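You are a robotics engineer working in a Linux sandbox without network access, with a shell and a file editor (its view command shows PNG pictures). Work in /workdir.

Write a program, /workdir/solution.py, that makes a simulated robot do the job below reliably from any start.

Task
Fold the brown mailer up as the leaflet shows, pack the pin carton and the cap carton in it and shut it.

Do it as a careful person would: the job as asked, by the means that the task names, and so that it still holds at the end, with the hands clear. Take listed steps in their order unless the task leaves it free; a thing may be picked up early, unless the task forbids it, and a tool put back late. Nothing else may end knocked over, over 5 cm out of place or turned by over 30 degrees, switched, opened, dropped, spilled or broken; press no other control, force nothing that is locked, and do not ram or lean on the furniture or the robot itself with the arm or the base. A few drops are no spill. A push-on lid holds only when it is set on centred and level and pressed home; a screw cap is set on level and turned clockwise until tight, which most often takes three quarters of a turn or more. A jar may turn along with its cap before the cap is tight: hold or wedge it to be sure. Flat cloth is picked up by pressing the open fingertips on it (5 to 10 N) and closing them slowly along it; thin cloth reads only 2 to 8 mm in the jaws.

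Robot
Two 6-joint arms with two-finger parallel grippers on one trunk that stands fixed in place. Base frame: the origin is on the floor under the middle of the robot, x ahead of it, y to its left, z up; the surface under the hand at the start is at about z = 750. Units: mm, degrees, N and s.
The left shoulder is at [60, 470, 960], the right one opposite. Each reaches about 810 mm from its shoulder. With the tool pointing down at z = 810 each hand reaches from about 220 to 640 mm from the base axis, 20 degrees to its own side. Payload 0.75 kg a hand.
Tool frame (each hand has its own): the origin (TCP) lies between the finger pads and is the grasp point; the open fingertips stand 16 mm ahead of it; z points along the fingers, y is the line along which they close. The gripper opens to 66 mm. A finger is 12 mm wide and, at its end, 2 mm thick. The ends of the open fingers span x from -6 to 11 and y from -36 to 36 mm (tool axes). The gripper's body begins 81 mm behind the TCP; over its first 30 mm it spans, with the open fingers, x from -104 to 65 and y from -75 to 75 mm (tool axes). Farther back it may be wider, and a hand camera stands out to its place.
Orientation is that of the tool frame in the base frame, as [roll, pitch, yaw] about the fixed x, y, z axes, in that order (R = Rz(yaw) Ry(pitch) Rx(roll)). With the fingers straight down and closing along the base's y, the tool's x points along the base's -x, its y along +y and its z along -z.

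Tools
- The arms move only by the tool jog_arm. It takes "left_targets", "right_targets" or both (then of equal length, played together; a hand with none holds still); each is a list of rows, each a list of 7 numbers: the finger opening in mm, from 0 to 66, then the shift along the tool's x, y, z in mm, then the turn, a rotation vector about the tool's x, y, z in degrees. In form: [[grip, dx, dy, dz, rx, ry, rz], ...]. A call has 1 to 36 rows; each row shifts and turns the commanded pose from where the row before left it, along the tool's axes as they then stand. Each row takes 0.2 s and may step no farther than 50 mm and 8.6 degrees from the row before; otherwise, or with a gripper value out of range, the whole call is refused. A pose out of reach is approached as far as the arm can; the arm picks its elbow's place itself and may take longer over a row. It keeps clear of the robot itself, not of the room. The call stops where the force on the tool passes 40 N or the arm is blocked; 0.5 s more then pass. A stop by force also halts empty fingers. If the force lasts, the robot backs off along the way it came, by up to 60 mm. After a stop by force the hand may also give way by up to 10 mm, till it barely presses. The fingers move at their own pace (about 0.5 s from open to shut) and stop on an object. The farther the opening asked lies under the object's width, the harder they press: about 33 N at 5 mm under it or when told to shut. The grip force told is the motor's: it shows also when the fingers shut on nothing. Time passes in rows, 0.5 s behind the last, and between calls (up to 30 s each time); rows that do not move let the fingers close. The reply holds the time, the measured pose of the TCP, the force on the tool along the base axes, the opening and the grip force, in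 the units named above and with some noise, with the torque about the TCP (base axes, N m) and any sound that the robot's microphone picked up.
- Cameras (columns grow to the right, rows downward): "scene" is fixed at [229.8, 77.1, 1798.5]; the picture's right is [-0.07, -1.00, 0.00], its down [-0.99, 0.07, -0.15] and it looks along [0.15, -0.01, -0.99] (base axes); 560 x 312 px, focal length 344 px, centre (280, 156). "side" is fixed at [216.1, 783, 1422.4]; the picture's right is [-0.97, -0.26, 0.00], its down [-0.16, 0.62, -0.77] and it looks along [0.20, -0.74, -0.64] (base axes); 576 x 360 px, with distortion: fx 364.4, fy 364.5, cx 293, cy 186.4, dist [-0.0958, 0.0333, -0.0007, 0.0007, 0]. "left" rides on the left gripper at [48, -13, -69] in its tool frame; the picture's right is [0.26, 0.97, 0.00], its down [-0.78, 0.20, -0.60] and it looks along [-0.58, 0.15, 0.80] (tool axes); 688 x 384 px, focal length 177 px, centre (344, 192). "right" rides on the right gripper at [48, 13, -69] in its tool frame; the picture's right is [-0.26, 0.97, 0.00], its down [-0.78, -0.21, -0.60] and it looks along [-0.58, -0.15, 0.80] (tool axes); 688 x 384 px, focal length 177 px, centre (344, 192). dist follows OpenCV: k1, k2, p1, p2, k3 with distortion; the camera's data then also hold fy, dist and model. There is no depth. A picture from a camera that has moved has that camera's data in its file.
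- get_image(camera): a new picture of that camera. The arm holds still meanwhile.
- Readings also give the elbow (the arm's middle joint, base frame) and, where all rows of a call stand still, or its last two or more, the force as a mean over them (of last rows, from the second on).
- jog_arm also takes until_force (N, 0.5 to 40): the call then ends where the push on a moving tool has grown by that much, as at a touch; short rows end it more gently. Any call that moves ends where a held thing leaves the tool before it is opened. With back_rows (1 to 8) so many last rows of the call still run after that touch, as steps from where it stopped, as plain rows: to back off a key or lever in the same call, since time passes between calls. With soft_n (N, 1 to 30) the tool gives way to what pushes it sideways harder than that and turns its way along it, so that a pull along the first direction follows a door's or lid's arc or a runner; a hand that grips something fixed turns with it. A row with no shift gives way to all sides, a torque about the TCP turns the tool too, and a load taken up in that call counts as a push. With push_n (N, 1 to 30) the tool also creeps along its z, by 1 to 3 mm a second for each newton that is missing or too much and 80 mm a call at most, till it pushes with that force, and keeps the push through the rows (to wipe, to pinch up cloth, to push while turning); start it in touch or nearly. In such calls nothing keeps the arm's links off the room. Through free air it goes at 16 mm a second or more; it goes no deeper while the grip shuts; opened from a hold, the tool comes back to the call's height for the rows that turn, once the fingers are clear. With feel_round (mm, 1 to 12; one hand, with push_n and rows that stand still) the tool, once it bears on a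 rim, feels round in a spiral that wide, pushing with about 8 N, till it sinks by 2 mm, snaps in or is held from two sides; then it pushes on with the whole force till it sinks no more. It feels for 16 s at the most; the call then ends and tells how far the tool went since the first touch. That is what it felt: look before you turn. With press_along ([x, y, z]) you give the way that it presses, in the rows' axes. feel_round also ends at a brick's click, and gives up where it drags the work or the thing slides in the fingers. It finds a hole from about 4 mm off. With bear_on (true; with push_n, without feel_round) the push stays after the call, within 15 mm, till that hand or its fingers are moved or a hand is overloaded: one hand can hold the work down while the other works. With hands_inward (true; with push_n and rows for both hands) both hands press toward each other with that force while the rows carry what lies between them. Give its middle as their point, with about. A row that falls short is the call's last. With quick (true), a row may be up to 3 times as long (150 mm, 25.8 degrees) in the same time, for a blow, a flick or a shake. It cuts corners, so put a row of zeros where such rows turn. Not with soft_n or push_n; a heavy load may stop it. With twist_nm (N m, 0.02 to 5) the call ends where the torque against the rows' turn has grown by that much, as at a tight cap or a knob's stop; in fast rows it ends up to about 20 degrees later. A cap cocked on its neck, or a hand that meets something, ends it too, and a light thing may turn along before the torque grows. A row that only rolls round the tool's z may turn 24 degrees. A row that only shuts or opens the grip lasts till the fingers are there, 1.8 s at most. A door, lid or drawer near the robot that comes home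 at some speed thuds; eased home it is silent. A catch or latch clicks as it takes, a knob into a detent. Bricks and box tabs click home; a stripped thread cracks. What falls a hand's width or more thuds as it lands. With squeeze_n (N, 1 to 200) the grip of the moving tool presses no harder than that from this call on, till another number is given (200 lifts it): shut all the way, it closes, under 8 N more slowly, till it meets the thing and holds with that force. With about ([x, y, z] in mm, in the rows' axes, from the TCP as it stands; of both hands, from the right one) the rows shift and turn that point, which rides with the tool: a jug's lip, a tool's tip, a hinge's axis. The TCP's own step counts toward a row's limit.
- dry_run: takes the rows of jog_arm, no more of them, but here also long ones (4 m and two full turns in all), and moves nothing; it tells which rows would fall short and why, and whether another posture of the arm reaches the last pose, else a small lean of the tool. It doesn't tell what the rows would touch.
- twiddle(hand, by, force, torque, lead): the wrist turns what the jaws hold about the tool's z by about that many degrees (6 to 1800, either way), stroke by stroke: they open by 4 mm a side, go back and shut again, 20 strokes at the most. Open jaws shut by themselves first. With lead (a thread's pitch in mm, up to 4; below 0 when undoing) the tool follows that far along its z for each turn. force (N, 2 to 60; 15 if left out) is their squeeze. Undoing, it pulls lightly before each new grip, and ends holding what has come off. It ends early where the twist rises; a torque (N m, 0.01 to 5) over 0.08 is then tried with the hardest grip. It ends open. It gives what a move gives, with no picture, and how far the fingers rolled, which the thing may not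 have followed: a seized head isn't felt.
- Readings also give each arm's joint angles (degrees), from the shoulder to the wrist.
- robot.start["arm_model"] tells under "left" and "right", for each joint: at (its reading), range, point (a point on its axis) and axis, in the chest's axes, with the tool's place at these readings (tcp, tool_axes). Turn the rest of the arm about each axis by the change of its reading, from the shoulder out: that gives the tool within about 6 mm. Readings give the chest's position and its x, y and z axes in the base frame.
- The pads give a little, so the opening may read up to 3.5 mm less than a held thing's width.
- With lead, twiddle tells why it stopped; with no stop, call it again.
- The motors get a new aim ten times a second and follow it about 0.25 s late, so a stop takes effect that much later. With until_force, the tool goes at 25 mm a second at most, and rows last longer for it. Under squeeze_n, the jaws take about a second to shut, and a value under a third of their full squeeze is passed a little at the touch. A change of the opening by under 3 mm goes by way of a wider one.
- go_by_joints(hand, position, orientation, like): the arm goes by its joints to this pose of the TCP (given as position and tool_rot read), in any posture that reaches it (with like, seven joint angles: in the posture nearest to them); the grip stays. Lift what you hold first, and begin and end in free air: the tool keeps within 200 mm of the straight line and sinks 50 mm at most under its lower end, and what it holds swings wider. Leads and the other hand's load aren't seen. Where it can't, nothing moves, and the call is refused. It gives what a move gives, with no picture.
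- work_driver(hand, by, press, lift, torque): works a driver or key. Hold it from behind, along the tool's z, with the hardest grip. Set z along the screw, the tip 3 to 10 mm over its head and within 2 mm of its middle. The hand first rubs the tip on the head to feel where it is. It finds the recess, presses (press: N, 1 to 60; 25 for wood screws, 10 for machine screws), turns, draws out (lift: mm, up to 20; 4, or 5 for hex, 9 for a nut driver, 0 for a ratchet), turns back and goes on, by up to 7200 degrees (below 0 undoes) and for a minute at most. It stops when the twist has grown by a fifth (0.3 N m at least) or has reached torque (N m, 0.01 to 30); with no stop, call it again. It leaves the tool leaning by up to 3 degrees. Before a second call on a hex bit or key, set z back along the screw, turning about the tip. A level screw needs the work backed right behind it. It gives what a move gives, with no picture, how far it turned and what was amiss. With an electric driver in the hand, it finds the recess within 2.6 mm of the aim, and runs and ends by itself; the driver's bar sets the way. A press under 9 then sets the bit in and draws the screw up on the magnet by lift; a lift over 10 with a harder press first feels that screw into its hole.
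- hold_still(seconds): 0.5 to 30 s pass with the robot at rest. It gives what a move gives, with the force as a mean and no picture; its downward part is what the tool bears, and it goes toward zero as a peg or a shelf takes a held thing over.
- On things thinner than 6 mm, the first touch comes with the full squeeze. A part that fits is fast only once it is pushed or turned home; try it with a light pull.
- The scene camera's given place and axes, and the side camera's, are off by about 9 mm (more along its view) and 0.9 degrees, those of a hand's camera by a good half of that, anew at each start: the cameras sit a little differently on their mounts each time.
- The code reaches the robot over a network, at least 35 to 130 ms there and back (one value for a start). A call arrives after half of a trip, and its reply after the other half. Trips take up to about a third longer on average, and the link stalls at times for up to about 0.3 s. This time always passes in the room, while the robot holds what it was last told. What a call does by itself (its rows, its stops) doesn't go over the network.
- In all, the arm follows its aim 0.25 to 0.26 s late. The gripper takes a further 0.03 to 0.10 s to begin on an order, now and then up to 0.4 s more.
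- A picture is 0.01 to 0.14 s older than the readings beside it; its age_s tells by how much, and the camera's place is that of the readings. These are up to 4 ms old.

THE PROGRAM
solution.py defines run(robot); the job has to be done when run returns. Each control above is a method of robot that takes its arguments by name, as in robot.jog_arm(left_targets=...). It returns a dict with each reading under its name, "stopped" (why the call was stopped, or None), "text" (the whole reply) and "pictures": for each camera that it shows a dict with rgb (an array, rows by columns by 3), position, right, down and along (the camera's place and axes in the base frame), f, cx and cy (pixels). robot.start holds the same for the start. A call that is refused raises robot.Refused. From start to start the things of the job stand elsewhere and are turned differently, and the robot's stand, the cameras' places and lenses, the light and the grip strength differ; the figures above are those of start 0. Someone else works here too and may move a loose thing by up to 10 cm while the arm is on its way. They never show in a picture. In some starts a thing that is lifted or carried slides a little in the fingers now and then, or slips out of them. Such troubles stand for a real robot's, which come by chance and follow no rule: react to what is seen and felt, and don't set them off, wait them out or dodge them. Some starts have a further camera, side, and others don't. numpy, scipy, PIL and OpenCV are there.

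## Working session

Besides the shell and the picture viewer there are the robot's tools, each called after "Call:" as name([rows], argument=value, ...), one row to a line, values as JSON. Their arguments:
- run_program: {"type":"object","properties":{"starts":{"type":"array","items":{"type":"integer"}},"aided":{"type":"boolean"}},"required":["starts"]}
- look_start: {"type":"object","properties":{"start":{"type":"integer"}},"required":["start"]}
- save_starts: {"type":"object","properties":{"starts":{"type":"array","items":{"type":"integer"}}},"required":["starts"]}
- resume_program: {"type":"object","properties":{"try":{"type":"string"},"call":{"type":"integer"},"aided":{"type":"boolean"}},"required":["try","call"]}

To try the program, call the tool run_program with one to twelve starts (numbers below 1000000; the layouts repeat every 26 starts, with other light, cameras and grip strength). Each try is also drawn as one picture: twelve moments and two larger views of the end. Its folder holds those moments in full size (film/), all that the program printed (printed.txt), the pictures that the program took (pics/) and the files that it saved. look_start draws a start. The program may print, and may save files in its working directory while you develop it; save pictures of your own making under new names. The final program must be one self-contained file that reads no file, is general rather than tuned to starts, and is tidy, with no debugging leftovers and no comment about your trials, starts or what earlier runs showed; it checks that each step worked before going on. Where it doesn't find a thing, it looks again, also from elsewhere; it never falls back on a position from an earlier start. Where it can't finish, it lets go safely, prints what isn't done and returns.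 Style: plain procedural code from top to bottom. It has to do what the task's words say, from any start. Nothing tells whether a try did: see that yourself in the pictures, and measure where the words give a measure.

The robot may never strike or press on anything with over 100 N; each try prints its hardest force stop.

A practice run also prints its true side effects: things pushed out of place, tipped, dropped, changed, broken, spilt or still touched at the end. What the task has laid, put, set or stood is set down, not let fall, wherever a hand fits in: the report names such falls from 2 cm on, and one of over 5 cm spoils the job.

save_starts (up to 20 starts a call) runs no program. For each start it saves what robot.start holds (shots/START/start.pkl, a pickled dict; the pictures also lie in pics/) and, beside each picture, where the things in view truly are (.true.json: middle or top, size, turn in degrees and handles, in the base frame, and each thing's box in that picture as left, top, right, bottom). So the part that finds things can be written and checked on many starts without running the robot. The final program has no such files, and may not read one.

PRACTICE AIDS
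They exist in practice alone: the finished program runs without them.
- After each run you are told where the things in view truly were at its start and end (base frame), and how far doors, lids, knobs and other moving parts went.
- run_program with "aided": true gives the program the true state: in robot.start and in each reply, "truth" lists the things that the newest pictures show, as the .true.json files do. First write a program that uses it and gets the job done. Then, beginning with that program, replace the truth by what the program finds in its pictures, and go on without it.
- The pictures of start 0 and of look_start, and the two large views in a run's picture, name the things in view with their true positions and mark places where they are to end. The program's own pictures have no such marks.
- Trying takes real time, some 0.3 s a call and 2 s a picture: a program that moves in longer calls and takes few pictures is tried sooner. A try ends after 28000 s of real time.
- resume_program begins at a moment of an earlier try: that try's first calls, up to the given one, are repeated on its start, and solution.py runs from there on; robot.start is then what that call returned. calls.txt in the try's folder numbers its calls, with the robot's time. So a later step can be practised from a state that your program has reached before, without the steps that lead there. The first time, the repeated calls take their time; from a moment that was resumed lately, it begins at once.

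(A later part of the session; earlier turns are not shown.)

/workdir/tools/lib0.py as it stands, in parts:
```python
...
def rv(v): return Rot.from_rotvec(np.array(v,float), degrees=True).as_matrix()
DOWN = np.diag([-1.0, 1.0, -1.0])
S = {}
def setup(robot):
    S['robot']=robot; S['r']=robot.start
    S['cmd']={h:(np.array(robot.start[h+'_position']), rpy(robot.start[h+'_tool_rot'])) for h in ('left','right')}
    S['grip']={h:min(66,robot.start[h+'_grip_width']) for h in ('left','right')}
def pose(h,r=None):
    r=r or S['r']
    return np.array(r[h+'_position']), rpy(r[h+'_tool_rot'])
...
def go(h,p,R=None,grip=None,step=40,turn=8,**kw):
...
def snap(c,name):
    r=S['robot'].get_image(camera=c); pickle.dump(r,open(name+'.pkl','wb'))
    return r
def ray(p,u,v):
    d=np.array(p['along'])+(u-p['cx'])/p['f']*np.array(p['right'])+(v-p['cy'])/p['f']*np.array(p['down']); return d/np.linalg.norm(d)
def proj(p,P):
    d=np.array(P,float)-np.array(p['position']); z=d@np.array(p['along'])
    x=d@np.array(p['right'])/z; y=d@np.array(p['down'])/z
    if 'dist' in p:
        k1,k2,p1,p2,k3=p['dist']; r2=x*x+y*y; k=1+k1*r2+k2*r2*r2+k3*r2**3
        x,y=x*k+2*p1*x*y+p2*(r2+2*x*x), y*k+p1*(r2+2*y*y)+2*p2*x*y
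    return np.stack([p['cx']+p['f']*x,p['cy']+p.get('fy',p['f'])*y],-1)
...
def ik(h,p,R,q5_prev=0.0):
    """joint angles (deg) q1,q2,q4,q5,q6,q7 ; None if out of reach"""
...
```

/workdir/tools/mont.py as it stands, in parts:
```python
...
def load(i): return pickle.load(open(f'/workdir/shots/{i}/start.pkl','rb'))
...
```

View /workdir/view/a.png

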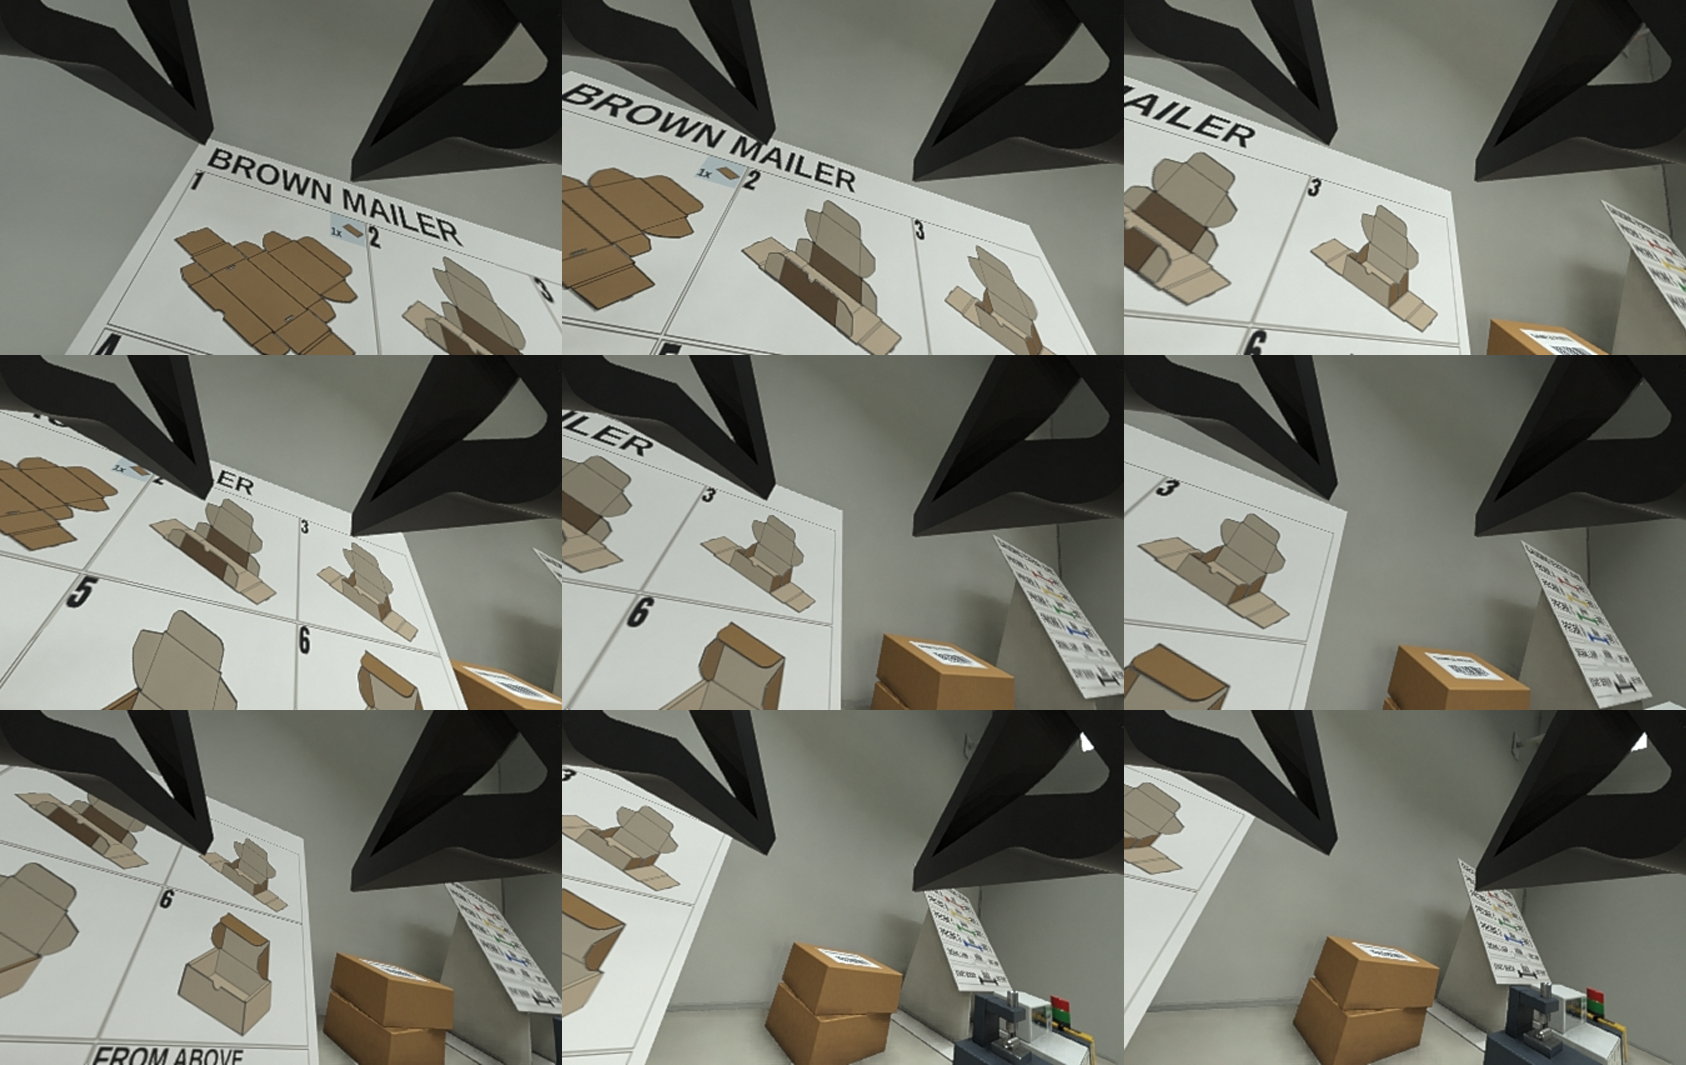

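```bash
cd /workdir; cat tools/lib0.py - > solution.py <<'E'
def run(robot):
    setup(robot)
    go('right',[300,-400,1000],DOWN)
    Z=rv([0,0,6]); c=np.array([317,61,750.])
    for k,(a,b,z,yaw,pit) in enumerate([(0,0,120,0,15),(0,130,70,0,20),(150,50,80,0,10),(90,110,50,0,20),(-50,80,50,0,20),(200,60,60,0,10),(-50,20,40,0,10),(20,100,30,0,10),(0,60,200,0,20)]):
        p=c+Z@np.array([a,b,z]); R=Z@rv([0,0,yaw])@rv([0,pit,0])@DOWN
        print(ik('left',p,R))
        go('left',p,R)
        snap('left',f'm{k}')
    for g in (66,50,35,20,0):
        r=go('left',p,R,grip=g); r=robot.hold_still(seconds=0.5); print(r['left_grip_width'])
        pickle.dump(r,open(f'h{g}.pkl','wb'))
        snap('left',f'g{g}')
    go('left',[450,250,950],DOWN,grip=66)
    go('left',[600,200,900],rv([0,-35,0])@DOWN)
    snap('left','l0')
    go('left',[600,100,900],rv([0,-35,0])@DOWN)
    snap('left','l1')
    go('left',[300,400,1000],DOWN)
E
```

```text
(no output)
```

Call:
run_program(starts=[15], aided=true)

```text
start 15: the program ran to its end; ended at 35 s after 40 calls; force stops 0; side effects: none; picture: runs/006_start15/film.png
truly, at the start (base frame, mm): brown mailer middle [317.0, 61.0, 751.0], turned -84.0 degrees; pin carton middle [315.0, 365.0, 758.0], turned -115.0 degrees; brown mailer inside top [321.0, 61.0, 753.0], turned -84.0 degrees; cap carton middle [522.0, -155.0, 759.0], turned 100.0 degrees; blue plug middle [403.0, -585.0, 757.0], turned -90.0 degrees; white plug middle [331.0, -583.0, 757.0], turned -90.0 degrees; yellow plug middle [475.0, -585.0, 757.0], turned -90.0 degrees; red plug middle [367.0, -505.0, 757.0], turned -90.0 degrees; brown mailer left back ear middle [384.0, 177.0, 751.0], turned to 0.0 degrees (shut 90.0,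 open 0.0); black plug middle [439.0, -503.0, 757.0], turned -90.0 degrees; brown mailer left wall top middle [300.0, 211.0, 751.0], turned to -0.0 degrees (shut 90.0, open 0.0); green plug middle [295.0, -505.0, 757.0], turned -90.0 degrees; brown mailer left inner wall middle [296.0, 243.0, 751.0], turned to -0.0 degrees (shut 90.0, open 0.0); brown mailer left outer wall middle [304.0, 178.0, 751.0], turned to -0.0 degrees (shut 90.0, open 0.0); brown mailer left lid wing middle [465.0, 177.0, 751.0], turned to 0.0 degrees (shut 90.0, open 0.0); brown mailer left front ear middle [226.0, 159.0, 751.0], turned to -0.0 degrees (shut 90.0, open 0.0)
truly, at the end (base frame, mm): brown mailer middle [317.0, 61.0, 751.0], turned -84.0 degrees; pin carton middle [315.0, 365.0, 758.0], turned -115.0 degrees; brown mailer inside top [321.0, 61.0, 753.0], turned -84.0 degrees; cap carton middle [522.0, -155.0, 759.0], turned 100.0 degrees; green plug middle [295.0, -505.0, 757.0], turned -90.0 degrees; red plug middle [367.0, -505.0, 757.0], turned -90.0 degrees; black plug middle [439.0, -503.0, 757.0], turned -90.0 degrees; brown mailer left inner wall middle [296.0, 243.0, 751.0], turned to -0.0 degrees (shut 90.0, open 0.0); white plug middle [331.0, -583.0, 757.0], turned -90.0 degrees; brown mailer left wall top middle [300.0, 211.0, 751.0], turned to -0.0 degrees (shut 90.0, open 0.0); blue plug middle [403.0, -585.0, 757.0], turned -90.0 degrees; brown mailer left outer wall middle [304.0, 178.0, 751.0], turned to -0.0 degrees (shut 90.0, open 0.0); brown mailer left back ear middle [384.0, 177.0, 751.0], turned to 0.0 degrees (shut 90.0, open 0.0); yellow plug middle [475.0, -585.0, 757.0], turned -90.0 degrees; brown mailer left front ear middle [226.0, 159.0,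 751.0], turned to -0.0 degrees (shut 90.0, open 0.0); brown mailer left lid wing middle [465.0, 177.0, 751.0], turned to 0.0 degrees (shut 90.0, open 0.0)
truly, parts that move: brown mailer left back ear turns from 90 (shut) to 0 (open) degrees: 0 at the start, 0 to 0 on the way, 0 at the end; brown mailer left wall top turns from 90 (shut) to 0 (open) degrees: -0 at the start, -0 to -0 on the way, -0 at the end; brown mailer left inner wall turns from 90 (shut) to 0 (open) degrees: -0 at the start, -0 to -0 on the way, -0 at the end; brown mailer left outer wall turns from 90 (shut) to 0 (open) degrees: -0 at the start, -0 to -0 on the way, -0 at the end; brown mailer left lid wing turns from 90 (shut) to 0 (open) degrees: 0 at the start, 0 to 0 on the way, 0 at the end; brown mailer left front ear turns from 90 (shut) to 0 (open) degrees: -0 at the start, -0 to -0 on the way, -0 at the end; brown mailer back wall turns from 90 (shut) to 0 (open) degrees: -0 at the start, -0 to -0 on the way, -0 at the end; brown mailer front wall turns from 90 (shut) to 0 (open) degrees: 0 at the start, 0 to 0 on the way, 0 at the end
rr [-0.1  4.   0.2] rot [ 0.6 -0.2 -0.5] F [-2.6, 3.3, 0.5] g 66.0
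[-41.19823446  26.12798032 104.44822015 -16.17969993  64.23244619
 -38.22958903]
left t 5.4 cmd [303.4 190.3 820. ] err [ 1.  -1.5 -2.8] rot [ 0.7  0.1 -0.2] F [2.3, -2.4, -1.1] g 66.0
[-37.97972911  48.73418411  57.92054172  -7.01949236  80.64583673
 -42.39506357]
left t 7.1 cmd [461.  126.4 830. ] err [-2.3 -1.   1.9] rot [-0.2  0.3 -0.4] F [-5.1, 3.5, 0.4] g 66.0
[-35.08475723  40.35347511  82.32853382 -13.5852472   73.11620016
 -35.31332362]
left t 8.4 cmd [395.  179.8 800. ] err [-0.1 -1.6 -5.8] rot [ 0.6  0.5 -0. ] F [4.1, -2.3, -1.6] g 66.0
[-50.82598378  29.82984376 102.65655759 -19.25868195  60.21988191
 -45.32955238]
left t 9.8 cmd [258.9 135.3 800. ] err [ 3.2 -0.3 -4.1] rot [ 0.5 -0.1 -0.2] F [2.0, -2.8, -1.8] g 66.0
[-33.85672418  59.11298629  41.59370797  -6.39813294  87.02049823
 -39.09186107]
left t 11.9 cmd [509.6 141.6 810. ] err [-1.5 -0.5  1.5] rot [-0.   0.2  0.2] F [-5.0, 3.5, -0.6] g 66.0
[-58.47216549  35.09711018  92.77312009 -10.77540704  56.9428635
 -58.2026527 ]
left t 14.0 cmd [265.2  75.7 790. ] err [ 3.1  1.2 -6.4] rot [ 1.  -0.1 -0.5] F [2.0, -2.3, -2.2] g 66.0
[-45.27362406  31.93951947 101.43934919  -9.72571095  53.31419601
 -44.9983582 ]
left t 15.2 cmd [326.4 162.5 780. ] err [ 0.5 -1.3 -4.1] rot [0.6 0.2 0.2] F [2.0, -1.8, -2.1] g 66.0
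[-47.03617957  23.9085546   80.00886021 -15.86517411  88.48750764
 -50.88028165]
left t 16.9 cmd [310.7 120.7 950. ] err [ 1.9  3.1 -9.8] rot [ 0.8  0.2 -0. ] F [0.2, -0.2, -1.5] g 66.0
left t 17.8 cmd [310.7 120.7 950. ] err [ 1.5  2.9 -7.2] rot [ 0.9  0.3 -0. ] F [-0.4, 0.7, -1.2] g 66.0
66.0
left t 19.9 cmd [310.7 120.7 950. ] err [ 1.4  2.4 -6.3] rot [ 0.8  0.4 -0. ] F [-1.1, 0.6, -1.0] g 50.1
50.1
left t 22.1 cmd [310.7 120.7 950. ] err [ 1.3  1.9 -5.8] rot [ 0.7  0.4 -0.1] F [1.1, -0.5, 0.1] g 34.8
34.8
left t 24.2 cmd [310.7 120.7 950. ] err [ 1.4  1.9 -5.4] rot [ 0.6  0.4 -0. ] F [0.1, -0.2, -0.4] g 20.0
20.0
left t 26.3 cmd [310.7 120.7 950. ] err [ 1.4  1.5 -5.4] rot [ 0.6  0.4 -0. ] F [1.2, -0.3, 0.0] g 0.1
0.1
left t 29.1 cmd [450. 250. 950.] err [ 0.9 -2.7 -5.6] rot [-0.   1.   0.4] F [4.6, -1.9, 0.8] g 66.3
left t 30.7 cmd [600. 200. 900.] err [-2.3  3.6 -0.7] rot [-0.   0.8  0.2] F [-4.0, 2.9, -0.1] g 66.3
left t 31.9 cmd [600. 100. 900.] err [-1.1 -0.7 -0.4] rot [ 0.2  0.2 -0.3] F [-4.9, 3.8, 0.3] g 66.3
left t 34.8 cmd [ 300.  400. 1000.] err [ 1.9 -1.5  0.9] rot [-0.5 -0.5  0.2] F [2.5, -0.6, 1.2] g 66.3
```

```bash
cd /workdir; cat >> tools/lib0.py <<'E'
def loadpic(run,n): return list(pickle.load(open(glob.glob(f'/workdir/runs/{run:03d}_*')[0]+f'/{n}.pkl','rb'))['pictures'].values())[0]
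import glob
E
python3 - <<'E'
import sys; sys.path.insert(0,'/workdir/tools')
from lib0 import *
a=[cv2.rotate(loadpic(6,n)['rgb'][:,:,::-1].copy(),cv2.ROTATE_180) for n in ['m0','m1','m2','m7','l0','l1']]
cv2.imwrite('view/a.png',np.vstack([np.hstack(a[i:i+2]) for i in(0,2,4)]))
E
```

```text
(no output)
```

View /workdir/view/a.png

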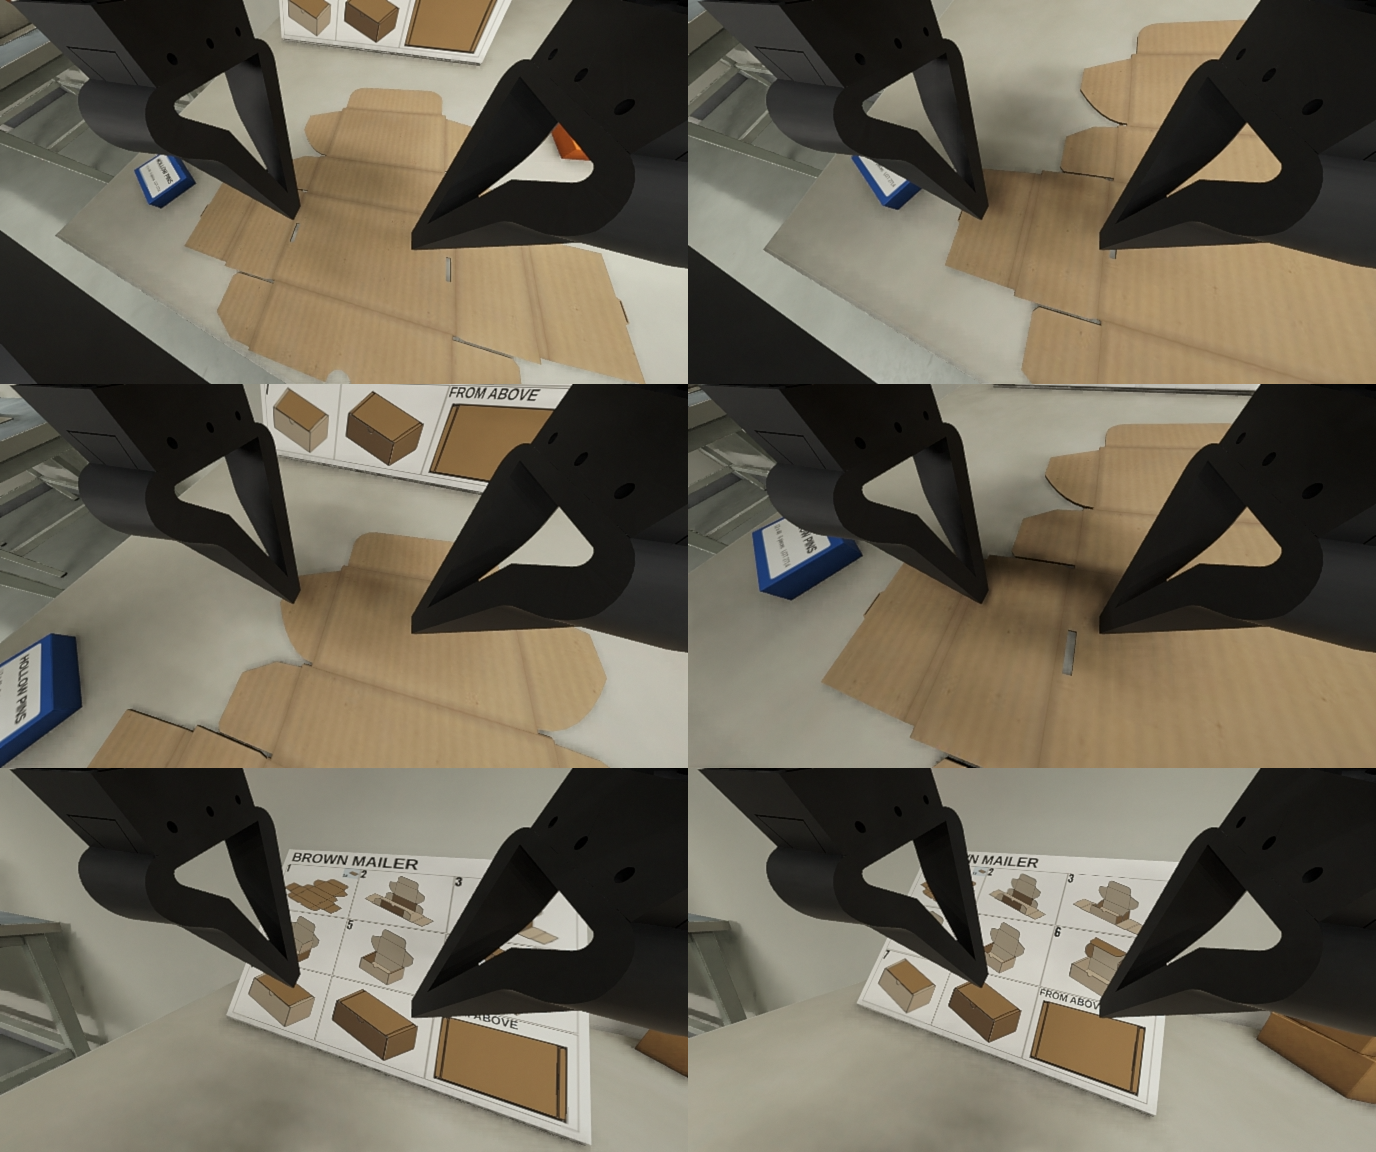

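```bash
cd /workdir; cat > tools/geo.py <<'E'
import sys; sys.path.insert(0,'/workdir/tools')
from lib0 import *
from collections import defaultdict
from scipy.optimize import least_squares
def truth(i):
    T={}
    for f in glob.glob(f'/workdir/shots/{i}/pics/*.true.json'):
        for t in json.load(open(f))['things']: T[t['name']]=t
    return T
if __name__=='__main__':
    acc=defaultdict(list)
    for i in range(26):
        T=truth(i); m=T['brown mailer']; Z=rv([0,0,m['yaw']+90]); c=np.array(m['centre'])
        for n,t in T.items():
            if n.startswith('brown mailer '):
                for k in('centre','pivot','handles','top'):
                    if k in t: acc[n[13:],k].append(Z.T@(np.array(t[k]).ravel()-c))
    for k in sorted(acc): print(k,len(acc[k]),np.mean(acc[k],0).round(1),np.std(acc[k],0).round(1))
E
python3 tools/geo.py
python3 - <<'E'
import sys; sys.path.insert(0,'/workdir/tools')
from geo import *
def rect(p,c,yaw,s=2.0):
    a=np.arange(300,-130,-1/s); b=np.arange(230,-230,-1/s)
    A,B=np.meshgrid(a,b,indexing='ij')
    P=np.stack([A,B,0*A],-1)@rv([0,0,yaw]).T+c
    uv=proj(p,P).astype(np.float32)-0.5
    return cv2.remap(p['rgb'][:,:,::-1].copy(),uv[...,0],uv[...,1],cv2.INTER_CUBIC)
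a=[rect(loadpic(6,n),np.array([317,61,752.6]),6,1.6) for n in ['m0','m8']]
cv2.imwrite('view/a.png',np.hstack(a))
E
```

```text
('back wall', 'centre') 21 [81.1  0.   0. ] [0.3 0.6 0. ]
('back wall', 'pivot') 21 [51.5  0.1  0. ] [0.3 0.5 0. ]
('front wall', 'centre') 21 [-80.7   0.    0. ] [0.3 0.6 0. ]
('front wall', 'pivot') 21 [-51.5  -0.    0. ] [0.4 0.5 0. ]
('inside', 'top') 26 [4.  0.1 2. ] [0.3 0.4 0. ]
('left back ear', 'centre') 19 [ 79.4 107.5   0. ] [0.7 0.6 0. ]
('left back ear', 'handles') 19 [ 75.7 124.5   0. ] [0.9 0.5 0. ]
('left back ear', 'pivot') 19 [81.7 84.9  0. ] [0.6 0.5 0. ]
('left front ear', 'centre') 20 [-79.6 107.4   0. ] [0.7 0.6 0. ]
('left front ear', 'handles') 20 [-75.8 124.6   0. ] [0.8 0.7 0. ]
('left front ear', 'pivot') 20 [-81.9  84.8   0. ] [0.7 0.6 0. ]
('left inner wall', 'centre') 22 [ -0.  182.7   0. ] [1.1 0.5 0. ]
('left inner wall', 'handles') 22 [  0.  204.1   0. ] [1.2 0.4 0. ]
('left inner wall', 'pivot') 22 [ -0. 154.   0.] [1.1 0.4 0. ]
('left lid wing', 'centre') 10 [160.4  98.5   0. ] [0.7 0.8 0. ]
('left lid wing', 'handles') 10 [170.6 118.9   0. ] [0.8 0.6 0. ]
('left lid wing', 'pivot') 10 [158.7  76.9   0. ] [0.4 0.6 0. ]
('left outer wall', 'centre') 24 [-1.000e-01  1.179e+02  0.000e+00] [0.8 0.4 0. ]
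('left outer wall', 'pivot') 24 [ 0.  88.3  0. ] [0.7 0.4 0. ]
('left wall top', 'centre') 23 [  0.  150.8   0. ] [1.  0.4 0. ]
('left wall top', 'pivot') 23 [-1.000e-01  1.474e+02  0.000e+00] [1.  0.3 0. ]
('lid', 'centre') 12 [1.604e+02 1.000e-01 0.000e+00] [0.4 0.8 0. ]
('lid', 'pivot') 12 [110.4   0.3   0. ] [0.4 0.5 0. ]
('right back ear', 'centre') 21 [  79.6 -107.3    0. ] [0.6 0.5 0. ]
('right back ear', 'handles') 21 [  76.  -124.3    0. ] [0.6 0.6 0. ]
('right back ear', 'pivot') 21 [ 81.9 -84.7   0. ] [0.4 0.6 0. ]
('right front ear', 'centre') 21 [ -79.5 -107.5    0. ] [0.6 0.5 0. ]
('right front ear', 'handles') 21 [ -75.6 -124.4    0. ] [0.6 0.5 0. ]
('right front ear', 'pivot') 21 [-81.8 -84.8   0. ] [0.5 0.6 0. ]
('right inner wall', 'centre') 22 [   0.  -182.7    0. ] [0.9 0.4 0. ]
('right inner wall', 'handles') 22 [ 1.000e-01 -2.042e+02  0.000e+00] [0.9 0.3 0. ]
('right inner wall', 'pivot') 22 [   0. -154.    0.] [0.8 0.4 0. ]
('right lid wing', 'centre') 14 [160.7 -98.4   0. ] [0.4 0.8 0. ]
('right lid wing', 'handles') 14 [ 170.9 -119.1    0. ] [0.6 1.  0. ]
('right lid wing', 'pivot') 14 [158.8 -76.8   0. ] [0.4 0.8 0. ]
('right outer wall', 'centre') 24 [ 1.00e-01 -1.18e+02  0.00e+00] [0.6 0.3 0. ]
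('right outer wall', 'pivot') 24 [  0.1 -88.2   0. ] [0.4 0.4 0. ]
('right wall top', 'centre') 22 [   0.  -150.7    0. ] [0.8 0.4 0. ]
('right wall top', 'pivot') 22 [-1.000e-01 -1.472e+02  0.000e+00] [0.8 0.3 0. ]
('tuck flap', 'centre') 4 [236.3   0.4   0. ] [0.1 0.7 0. ]
('tuck flap', 'handles') 4 [254.4   0.3   0. ] [0.2 1.  0. ]
('tuck flap', 'pivot') 4 [210.    0.3   0. ] [0.5 0.8 0. ]
```

View /workdir/view/a.png

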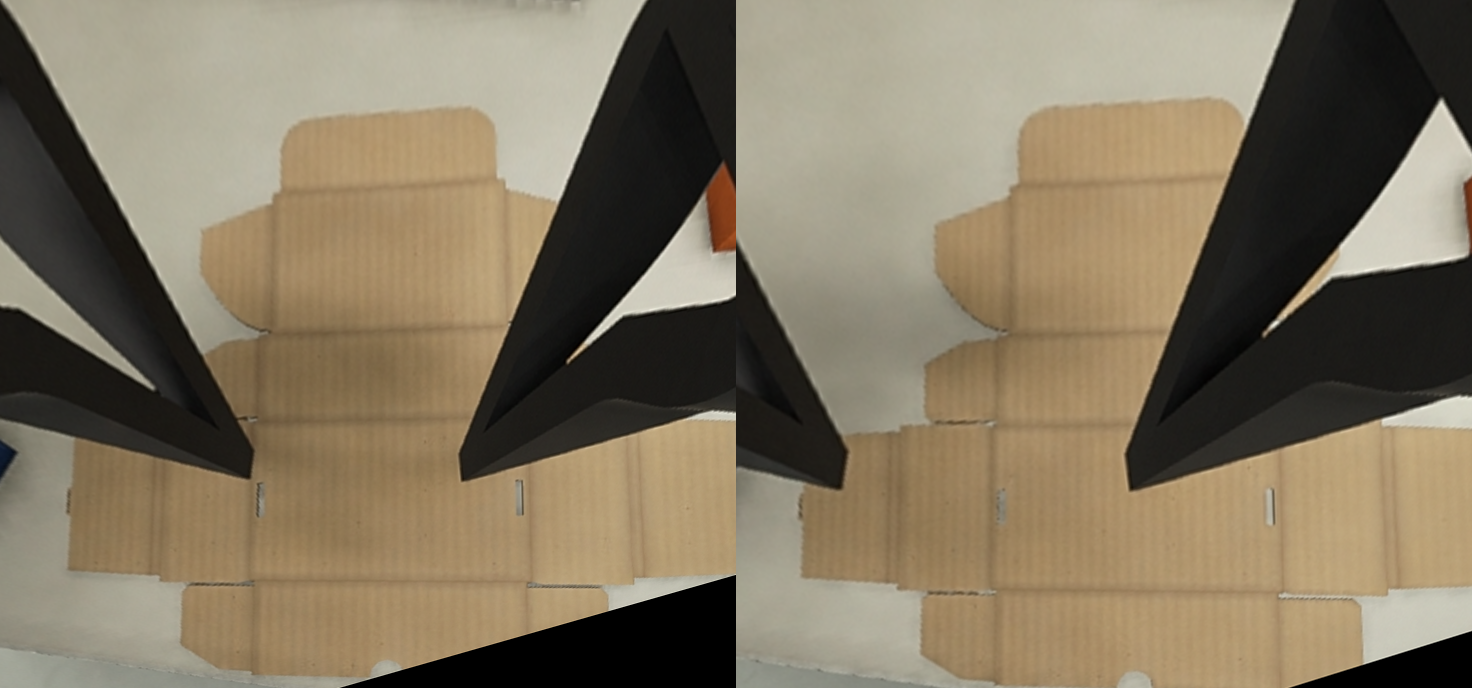

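```bash
cd /workdir; cat > tools/shape.py <<'E'
import numpy as np
def mir(P): return [(a,-b) for a,b in P]
PAN={
 'base':[(-51.5,-88.2),(51.5,-88.2),(51.5,88.2),(-51.5,88.2)],
 'front':[(-51.5,84.8),(-110.4,84.8),(-110.4,9),(-104,7),(-101.5,0),(-104,-7),(-110.4,-9),(-110.4,-84.8),(-51.5,-84.8)],
 'back':[(51.5,-84.8),(110.4,-84.8),(110.4,84.8),(51.5,84.8)],
 'lid':[(110.4,-76.9),(210,-76.9),(210,76.9),(110.4,76.9)],
 'tuck':[(210,-73),(247,-73),(258,-68),(263,-57),(263,57),(258,68),(247,73),(210,73)],
 'Lwing':[(114,76.9),(203,76.9),(203,81),(186,126),(160,126),(140,116),(124,101),(114,84)],
 'Lbear':[(54.5,84.8),(108.5,84.8),(107,104),(92,130),(58,130),(54.5,126)],
 'Lfear':[(-54.5,84.8),(-108.5,84.8),(-107,104),(-92,130),(-58,130),(-54.5,126)],
 'Lout':[(-51.5,88.2),(51.5,88.2),(51.5,147.3),(-51.5,147.3)],
 'Ltop':[(-48.5,147.3),(48.5,147.3),(48.5,154),(-48.5,154)],
 'Lin':[(-48.5,154),(48.5,154),(48.5,210),(-48.5,210)],
}
for k in list(PAN):
    if k[0]=='L': PAN['R'+k[1:]]=mir(PAN[k])
E
cat > /tmp/r.py <<'E'
import sys; sys.path.insert(0,'/workdir/tools')
from geo import *
from shape import PAN
p=loadpic(6,'m0'); c=np.array([317,61,752.6])
px=np.array([(252,582),(531,584),(256,421),(272,333),(507,325),(276,196),(502,180),(159,575),(640,576)],float)
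ab=np.array([(-51.5,88.2),(-51.5,-88.2),(51.5,88.2),(110.4,76.9),(110.4,-76.9),(210,76.9),(210,-76.9),(-48.5,150.6),(-48.5,-150.6)])
q=np.stack([300-px[:,1]/1.6,230-px[:,0]/1.6],1)
H,_=cv2.findHomography(ab,q)
print(cv2.perspectiveTransform(ab[None],H)[0]-q)
s=3.2
a=np.arange(275,-120,-1/s); b=np.arange(225,-140,-1/s)
A,B=np.meshgrid(a,b,indexing='ij')
Q=cv2.perspectiveTransform(np.stack([A,B],-1),H)
P=np.dstack([Q,0*A])@rv([0,0,6]).T+c
uv=proj(p,P).astype(np.float32)-0.5
im=cv2.remap(p['rgb'][:,:,::-1].copy(),uv[...,0],uv[...,1],cv2.INTER_CUBIC)
for k,v in PAN.items():
    v=np.array(v); cv2.polylines(im,[np.int32(np.stack([(225-v[:,1])*s,(275-v[:,0])*s],1)*8)],True,(255,0,0),1,cv2.LINE_AA,3)
cv2.imwrite('view/a.png',im)
E
python3 /tmp/r.py
```

```text
[[ 0.80103501  0.40613576]
 [ 1.11459192 -1.08271052]
 [-0.4020452   0.54151485]
 [-0.98583833 -0.93700914]
 [ 0.06813391  0.5781334 ]
 [ 0.57473655 -0.20373093]
 [ 0.18471091  0.17868506]
 [-0.32811004  0.13511033]
 [-1.02721762  0.38387498]]
```

View /workdir/view/a.png

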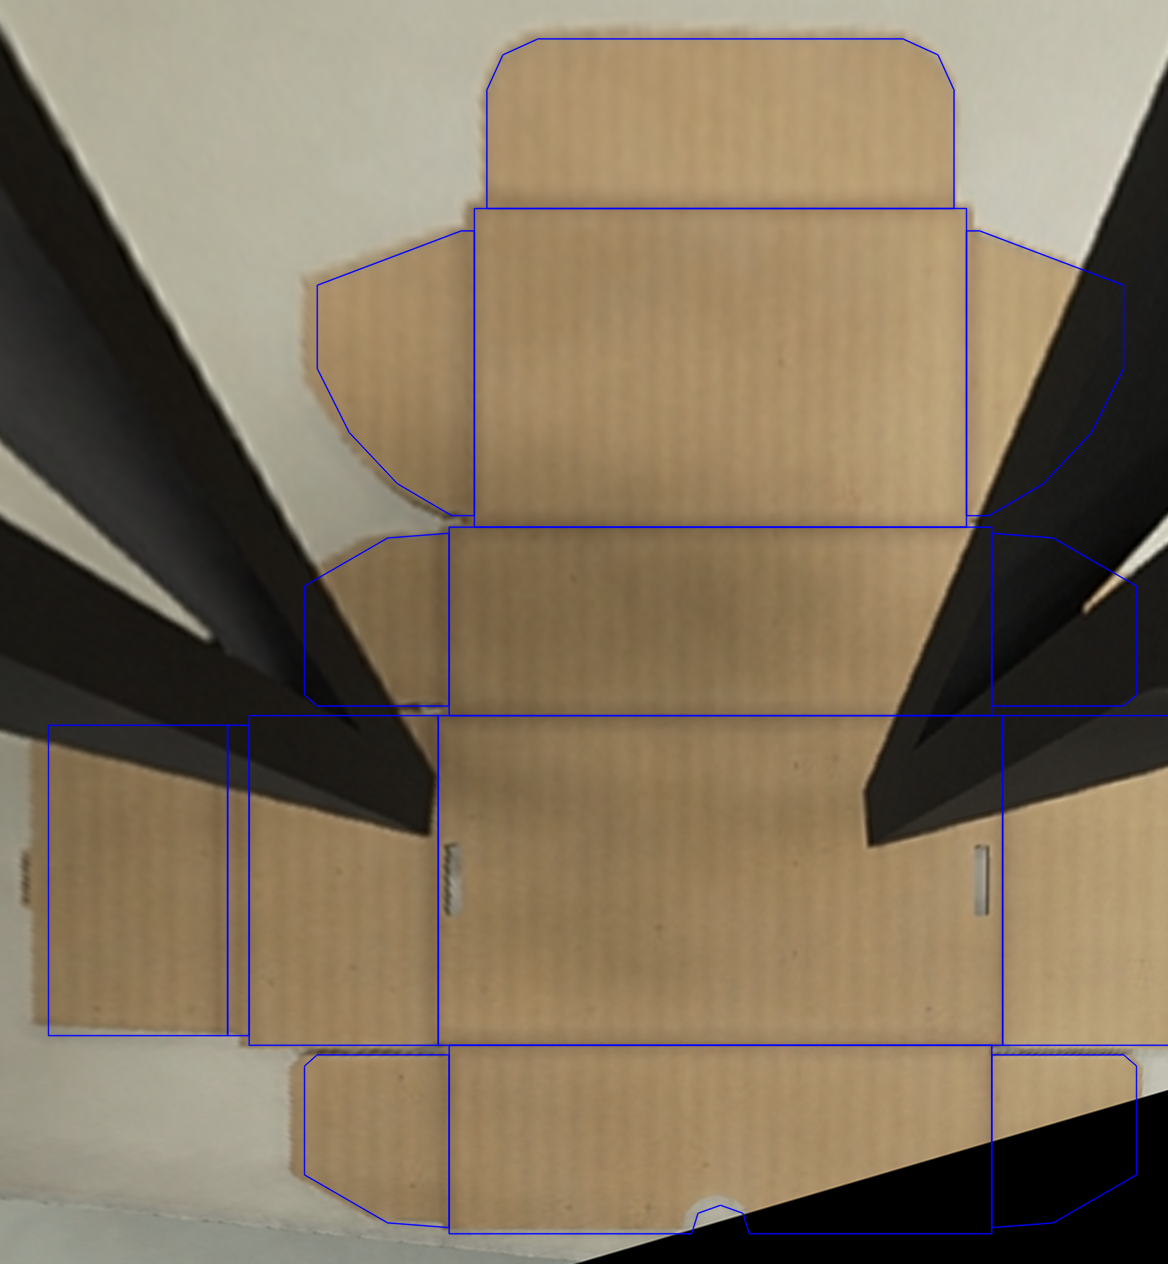

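```bash
cd /workdir; python3 - <<'E'
import sys; sys.path.insert(0,'/workdir/tools')
from lib0 import *
lut=(255*(np.arange(256)/255)**0.5).astype(np.uint8)
a=[lut[loadpic(6,n)['rgb'][:,:,::-1]] for n in ['g66','g35','g20','g0']]
cv2.imwrite('view/a.png',np.vstack([np.hstack(a[i:i+2]) for i in(0,2)]))
E
```

```text
(no output)
```

View /workdir/view/a.png

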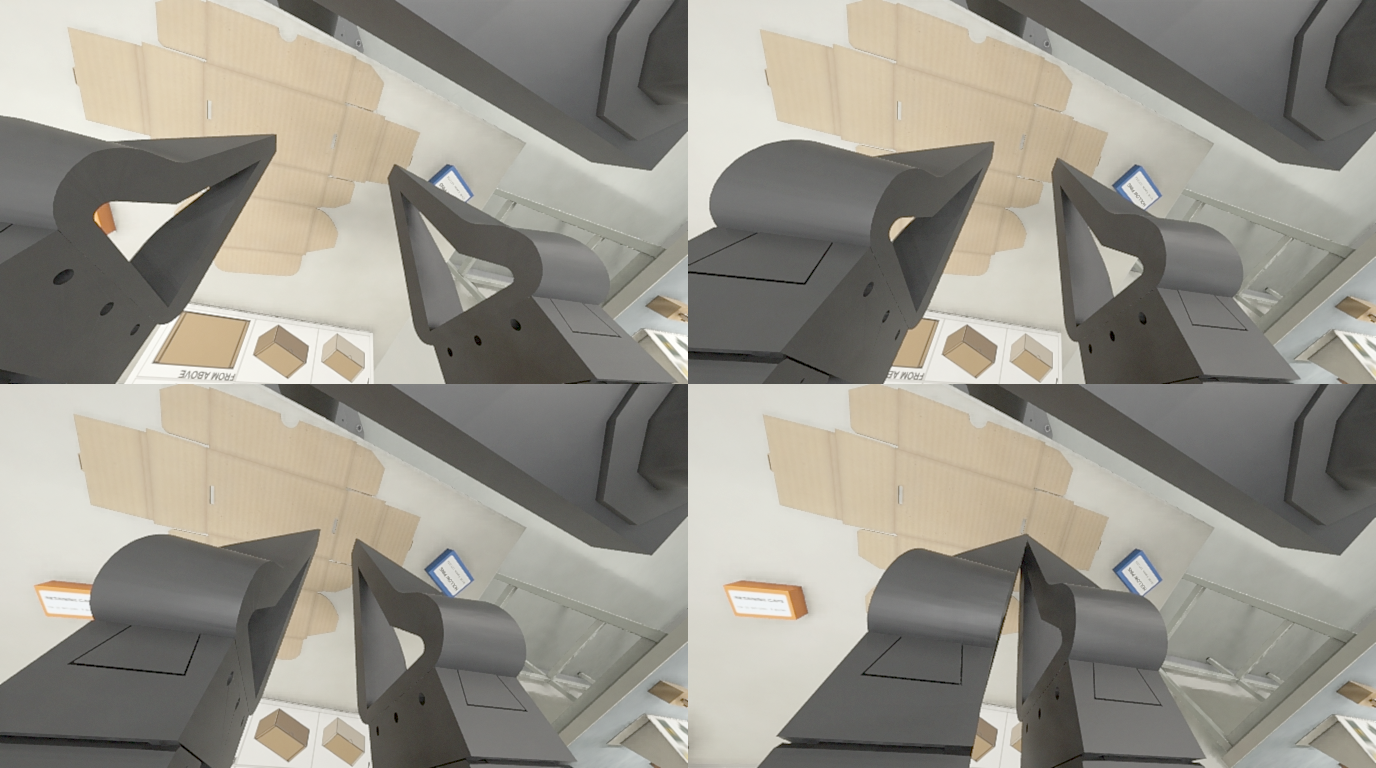

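```bash
cd /workdir; python3 - <<'E'
import sys; sys.path.insert(0,'/workdir/tools')
from lib0 import *
r=pickle.load(open('runs/006_start15/h66.pkl','rb')); p=loadpic(6,'g66'); P,R=pose('left',r)
cam={k:(R.T@(np.array(p[k])-(P if k=='position' else 0))) for k in('position','right','down','along')}; cam.update(f=177,cx=344,cy=192); print(cam)
def tri(obs,s):
    A=np.zeros((3,3));y=np.zeros(3)
    for g,u,v in obs:
        d=ray(cam,u,v);M=np.eye(3)-np.outer(d,d);A+=M;y+=M@(cam['position']-[0,s*g/2,0])
    return np.linalg.solve(A,y).round(1)
print('tipA',tri([(66,276,135),(34.8,305,142),(20,320,145),(0,338,151)],-1), tri([(66,394,165),(34.8,369,159),(20,357,155),(0,338,151)],1))
print('tipB',tri([(66,275,149),(34.8,304,154)],-1), tri([(66,389,178),(34.8,365,171),(20,353,168)],1))
print('hole',tri([(66,63,276),(34.8,180,289),(20,230,294)],-1), tri([(66,516,325),(34.8,455,318),(20,422,315),(0,372,311)],1))
print('outer corner',tri([(0,90,354),(0,90,354)],-1) if 0 else '')
print('sq corner',tri([(34.8,559,330),(20,527,326),(0,476,320)],1), tri([(34.8,493,322),(20,459,319),(0,406,314)],1))
print('bulge outer',tri([(66,608,305),(34.8,555,293),(20,525,287),(0,479,284)],1))
def onp(u,v,y):
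    d=ray(cam,u,v); return (cam['position']+d*(y-cam['position'][1])/d[1]).round(1)
for n,(u,v) in dict(tip=(394,165),tipb=(389,178),low=(418,330),low2=(432,344),knee=(470,215),b1=(515,233),b2=(543,268),b3=(533,297),base=(600,384),basel=(445,384)).items(): print(n,onp(u,v,35))
E
```

```text
{'position': array([ 48.08076236, -11.50817051, -67.97707189]), 'right': array([2.55512980e-01, 9.66769509e-01, 4.93262114e-04]), 'down': array([-0.77523228,  0.20522896, -0.59735154]), 'along': array([-0.5776564 ,  0.15242407,  0.80197449]), 'f': 177, 'cx': 344, 'cy': 192}
tipA [ 9.3 -4.7 22.6] [ 8.9 -4.2 22.8]
tipB [ 1.5 -4.9 23.2] [ 0.2 -3.5 23.4]
hole [ 13.  -11.9 -54.5] [ 13.3   3.3 -54.6]
outer corner 
sq corner [ 20.6  18.2 -57.3] [ 18.1   7.1 -56.4]
bulge outer [ 22.1  21.9 -51.5]
tip [ 2.4 35.  37.4]
tipb [-6.9 35.  35.4]
low [-21.7  35.  -46.1]
low2 [-16.1  35.  -51.4]
knee [ 21.5  35.  -29.1]
b1 [ 27.1  35.  -40.7]
b2 [ 26.2  35.  -48.8]
b3 [ 20.9  35.  -52. ]
base [ 20.6  35.  -63.9]
basel [-15.8  35.  -60.2]
```

```bash
cd /workdir; cat > tools/lib1.py <<'E'
M={}
def set_frame_truth():
    t=[t for t in S['r']['truth'] if t['name']=='brown mailer'][0]
    M['c']=np.array(t['centre'][:2]+[750.]); M['Z']=rv([0,0,t['yaw']+90])
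def W(a,b,z): return M['c']+M['Z']@np.array([a,b,z],float)
def inM(p): return M['Z'].T@(np.array(p)-M['c'])
TIP=np.array([4.,0,16])
def tool(zdir,xdir):
    z=np.array(zdir,float);z/=np.linalg.norm(z);x=np.array(xdir,float);x-=z*(x@z);x/=np.linalg.norm(x)
    return np.stack([x,np.cross(z,x),z],1)
def ori(lean_az,lean,x_az):
    """tool leaning by `lean` deg with its body toward azimuth lean_az (mailer frame); tool x toward x_az before the lean"""
    R=tool([0,0,-1],[np.cos(np.radians(x_az)),np.sin(np.radians(x_az)),0])
    ax=np.array([-np.sin(np.radians(lean_az)),np.cos(np.radians(lean_az)),0])
    return M['Z']@rv(ax*lean)@R
SH={'left':'L','right':'R','front':'f','back':'b','outer':'out','inner':'in','wall':'','ear':'e','top':'top','lid':'lid','wing':'w','tuck':'tuck','flap':''}
def parts(r=None):
    r=r or S['r']; o=[]
    for t in r.get('truth',[]):
        if 'now' in t:
            if abs(t['now'])>0.5: o.append(''.join(SH[w] for w in t['name'].split()[2:])+'=%d'%round(t['now']))
        elif t['name']=='brown mailer':
            q=inM(t['centre']); o.insert(0,'[%d %d %d y%d t%d]'%(round(q[0]),round(q[1]),round(q[2]),round(t['yaw']+90-np.degrees(np.arctan2(M['Z'][1,0],M['Z'][0,0]))),t['tilt']))
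    return ' '.join(o[:1]+sorted(o[1:]))
def fmt(v,n=0): return '('+' '.join(f'{x:.{n}f}' for x in v)+')'
def report(tag,hs):
    r=S['r']; s=f"{S.setdefault('n',0)} {tag}"
    for h in hs:
        p,R=pose(h); pc,Rc=S['cmd'][h]
        s+=f" {h[0]} tip{fmt(inM(p+R@TIP),1)} e{fmt(M['Z'].T@(p+R@TIP-pc-Rc@TIP),1)} F{fmt(M['Z'].T@np.array(r[h+'_ft_force']))}"
        if r[h+'_gripper_force']>2: s+=f" g{r[h+'_grip_width']}"
    snd=[l for l in r['text'].split('\n') if 'sound' in l.lower() or 'heard' in l.lower()]
    print(s,parts(),r['stopped'] or '',*snd)
def path(tag='',step=25,turn=6,**kw):
    """left=/right=: list of (tip in mailer frame, R or None, grip or None)"""
    hs=[h for h in('left','right') if h in kw]; ways={h:kw.pop(h) for h in hs}
    rows={h:[] for h in hs}; cur={h:S['cmd'][h] for h in hs}; poses={h:[] for h in hs}
    for i in range(len(ways[hs[0]])):
        tg={};n=1
        for h in hs:
            w=list(ways[h][i])+[None,None]; p0,R0=cur[h]; R=R0 if w[1] is None else w[1]
            if w[2] is not None: S['grip'][h]=w[2]
            t0=p0+R0@TIP; t1=t0 if w[0] is None else W(*w[0]); rot=Rot.from_matrix(R0.T@R).as_rotvec(degrees=True)
            tg[h]=(t0,t1,R0,rot); n=max(n,int(np.ceil(max(np.linalg.norm(t1-t0)/step,np.linalg.norm(rot)/turn)-1e-6)))
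        for h in hs:
            t0,t1,R0,rot=tg[h]
            for k in range(1,n+1):
                R=R0@rv(rot*k/n); p=t0+(t1-t0)*k/n-R@TIP; pp,Rp=cur[h]
                q=ik(h,p,R)
                if q is None or q[1]>70 or abs(q[4])<8: print('IK?',h,q)
                rows[h].append([float(x) for x in [S['grip'][h],*(Rp.T@(p-pp)),*(rot/n)]]); cur[h]=(p,R)
    for i in range(0,len(rows[hs[0]]),36):
        S['r']=S['robot'].jog_arm(**{h+'_targets':rows[h][i:i+36] for h in hs},**kw); S['n']=S.get('n',0)+1
        if S['r']['stopped']: break
    for h in hs: S['cmd'][h]=cur[h]
    report(tag,hs)
    return S['r']
def pic(c):
    r=S['robot'].get_image(camera=c); S['n']=S.get('n',0)+1
    S['r']['truth']=r.get('truth',[]); print(S['n'],'pic',c,parts())
    pickle.dump((r,S['r']),open(f"p{S['n']}_{c}.pkl",'wb'))
E
cat > mk.sh <<'E'
#!/bin/bash
cat /workdir/tools/lib0.py /workdir/tools/lib1.py - > /workdir/solution.py
E
chmod +x mk.sh
./mk.sh <<'E'
def run(robot):
    setup(robot); set_frame_truth()
    path('',step=40,left=[((0,200,250),ori(90,20,180),0)],right=[((0,-300,250),ori(0,0,180),0)])
    pic('scene')
    path('',left=[((0,40,30),)],right=[((0,-230,30),)])
    for z in (15,10,5,0,-5,-10,-15): path('',left=[((0,40,z),)],right=[((0,-230,z),)])
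    path('',right=[((0,-230,-3),)])
    pic('right')
    for b in (-220,-215,-210,-205,-200): path('',right=[((0,b,-3),)])
    pic('right')
    for z in (2,7,12,17,25): path('',right=[((0,-200,z),)])
    pic('right');pic('side')
E
```

```text
(no output)
```

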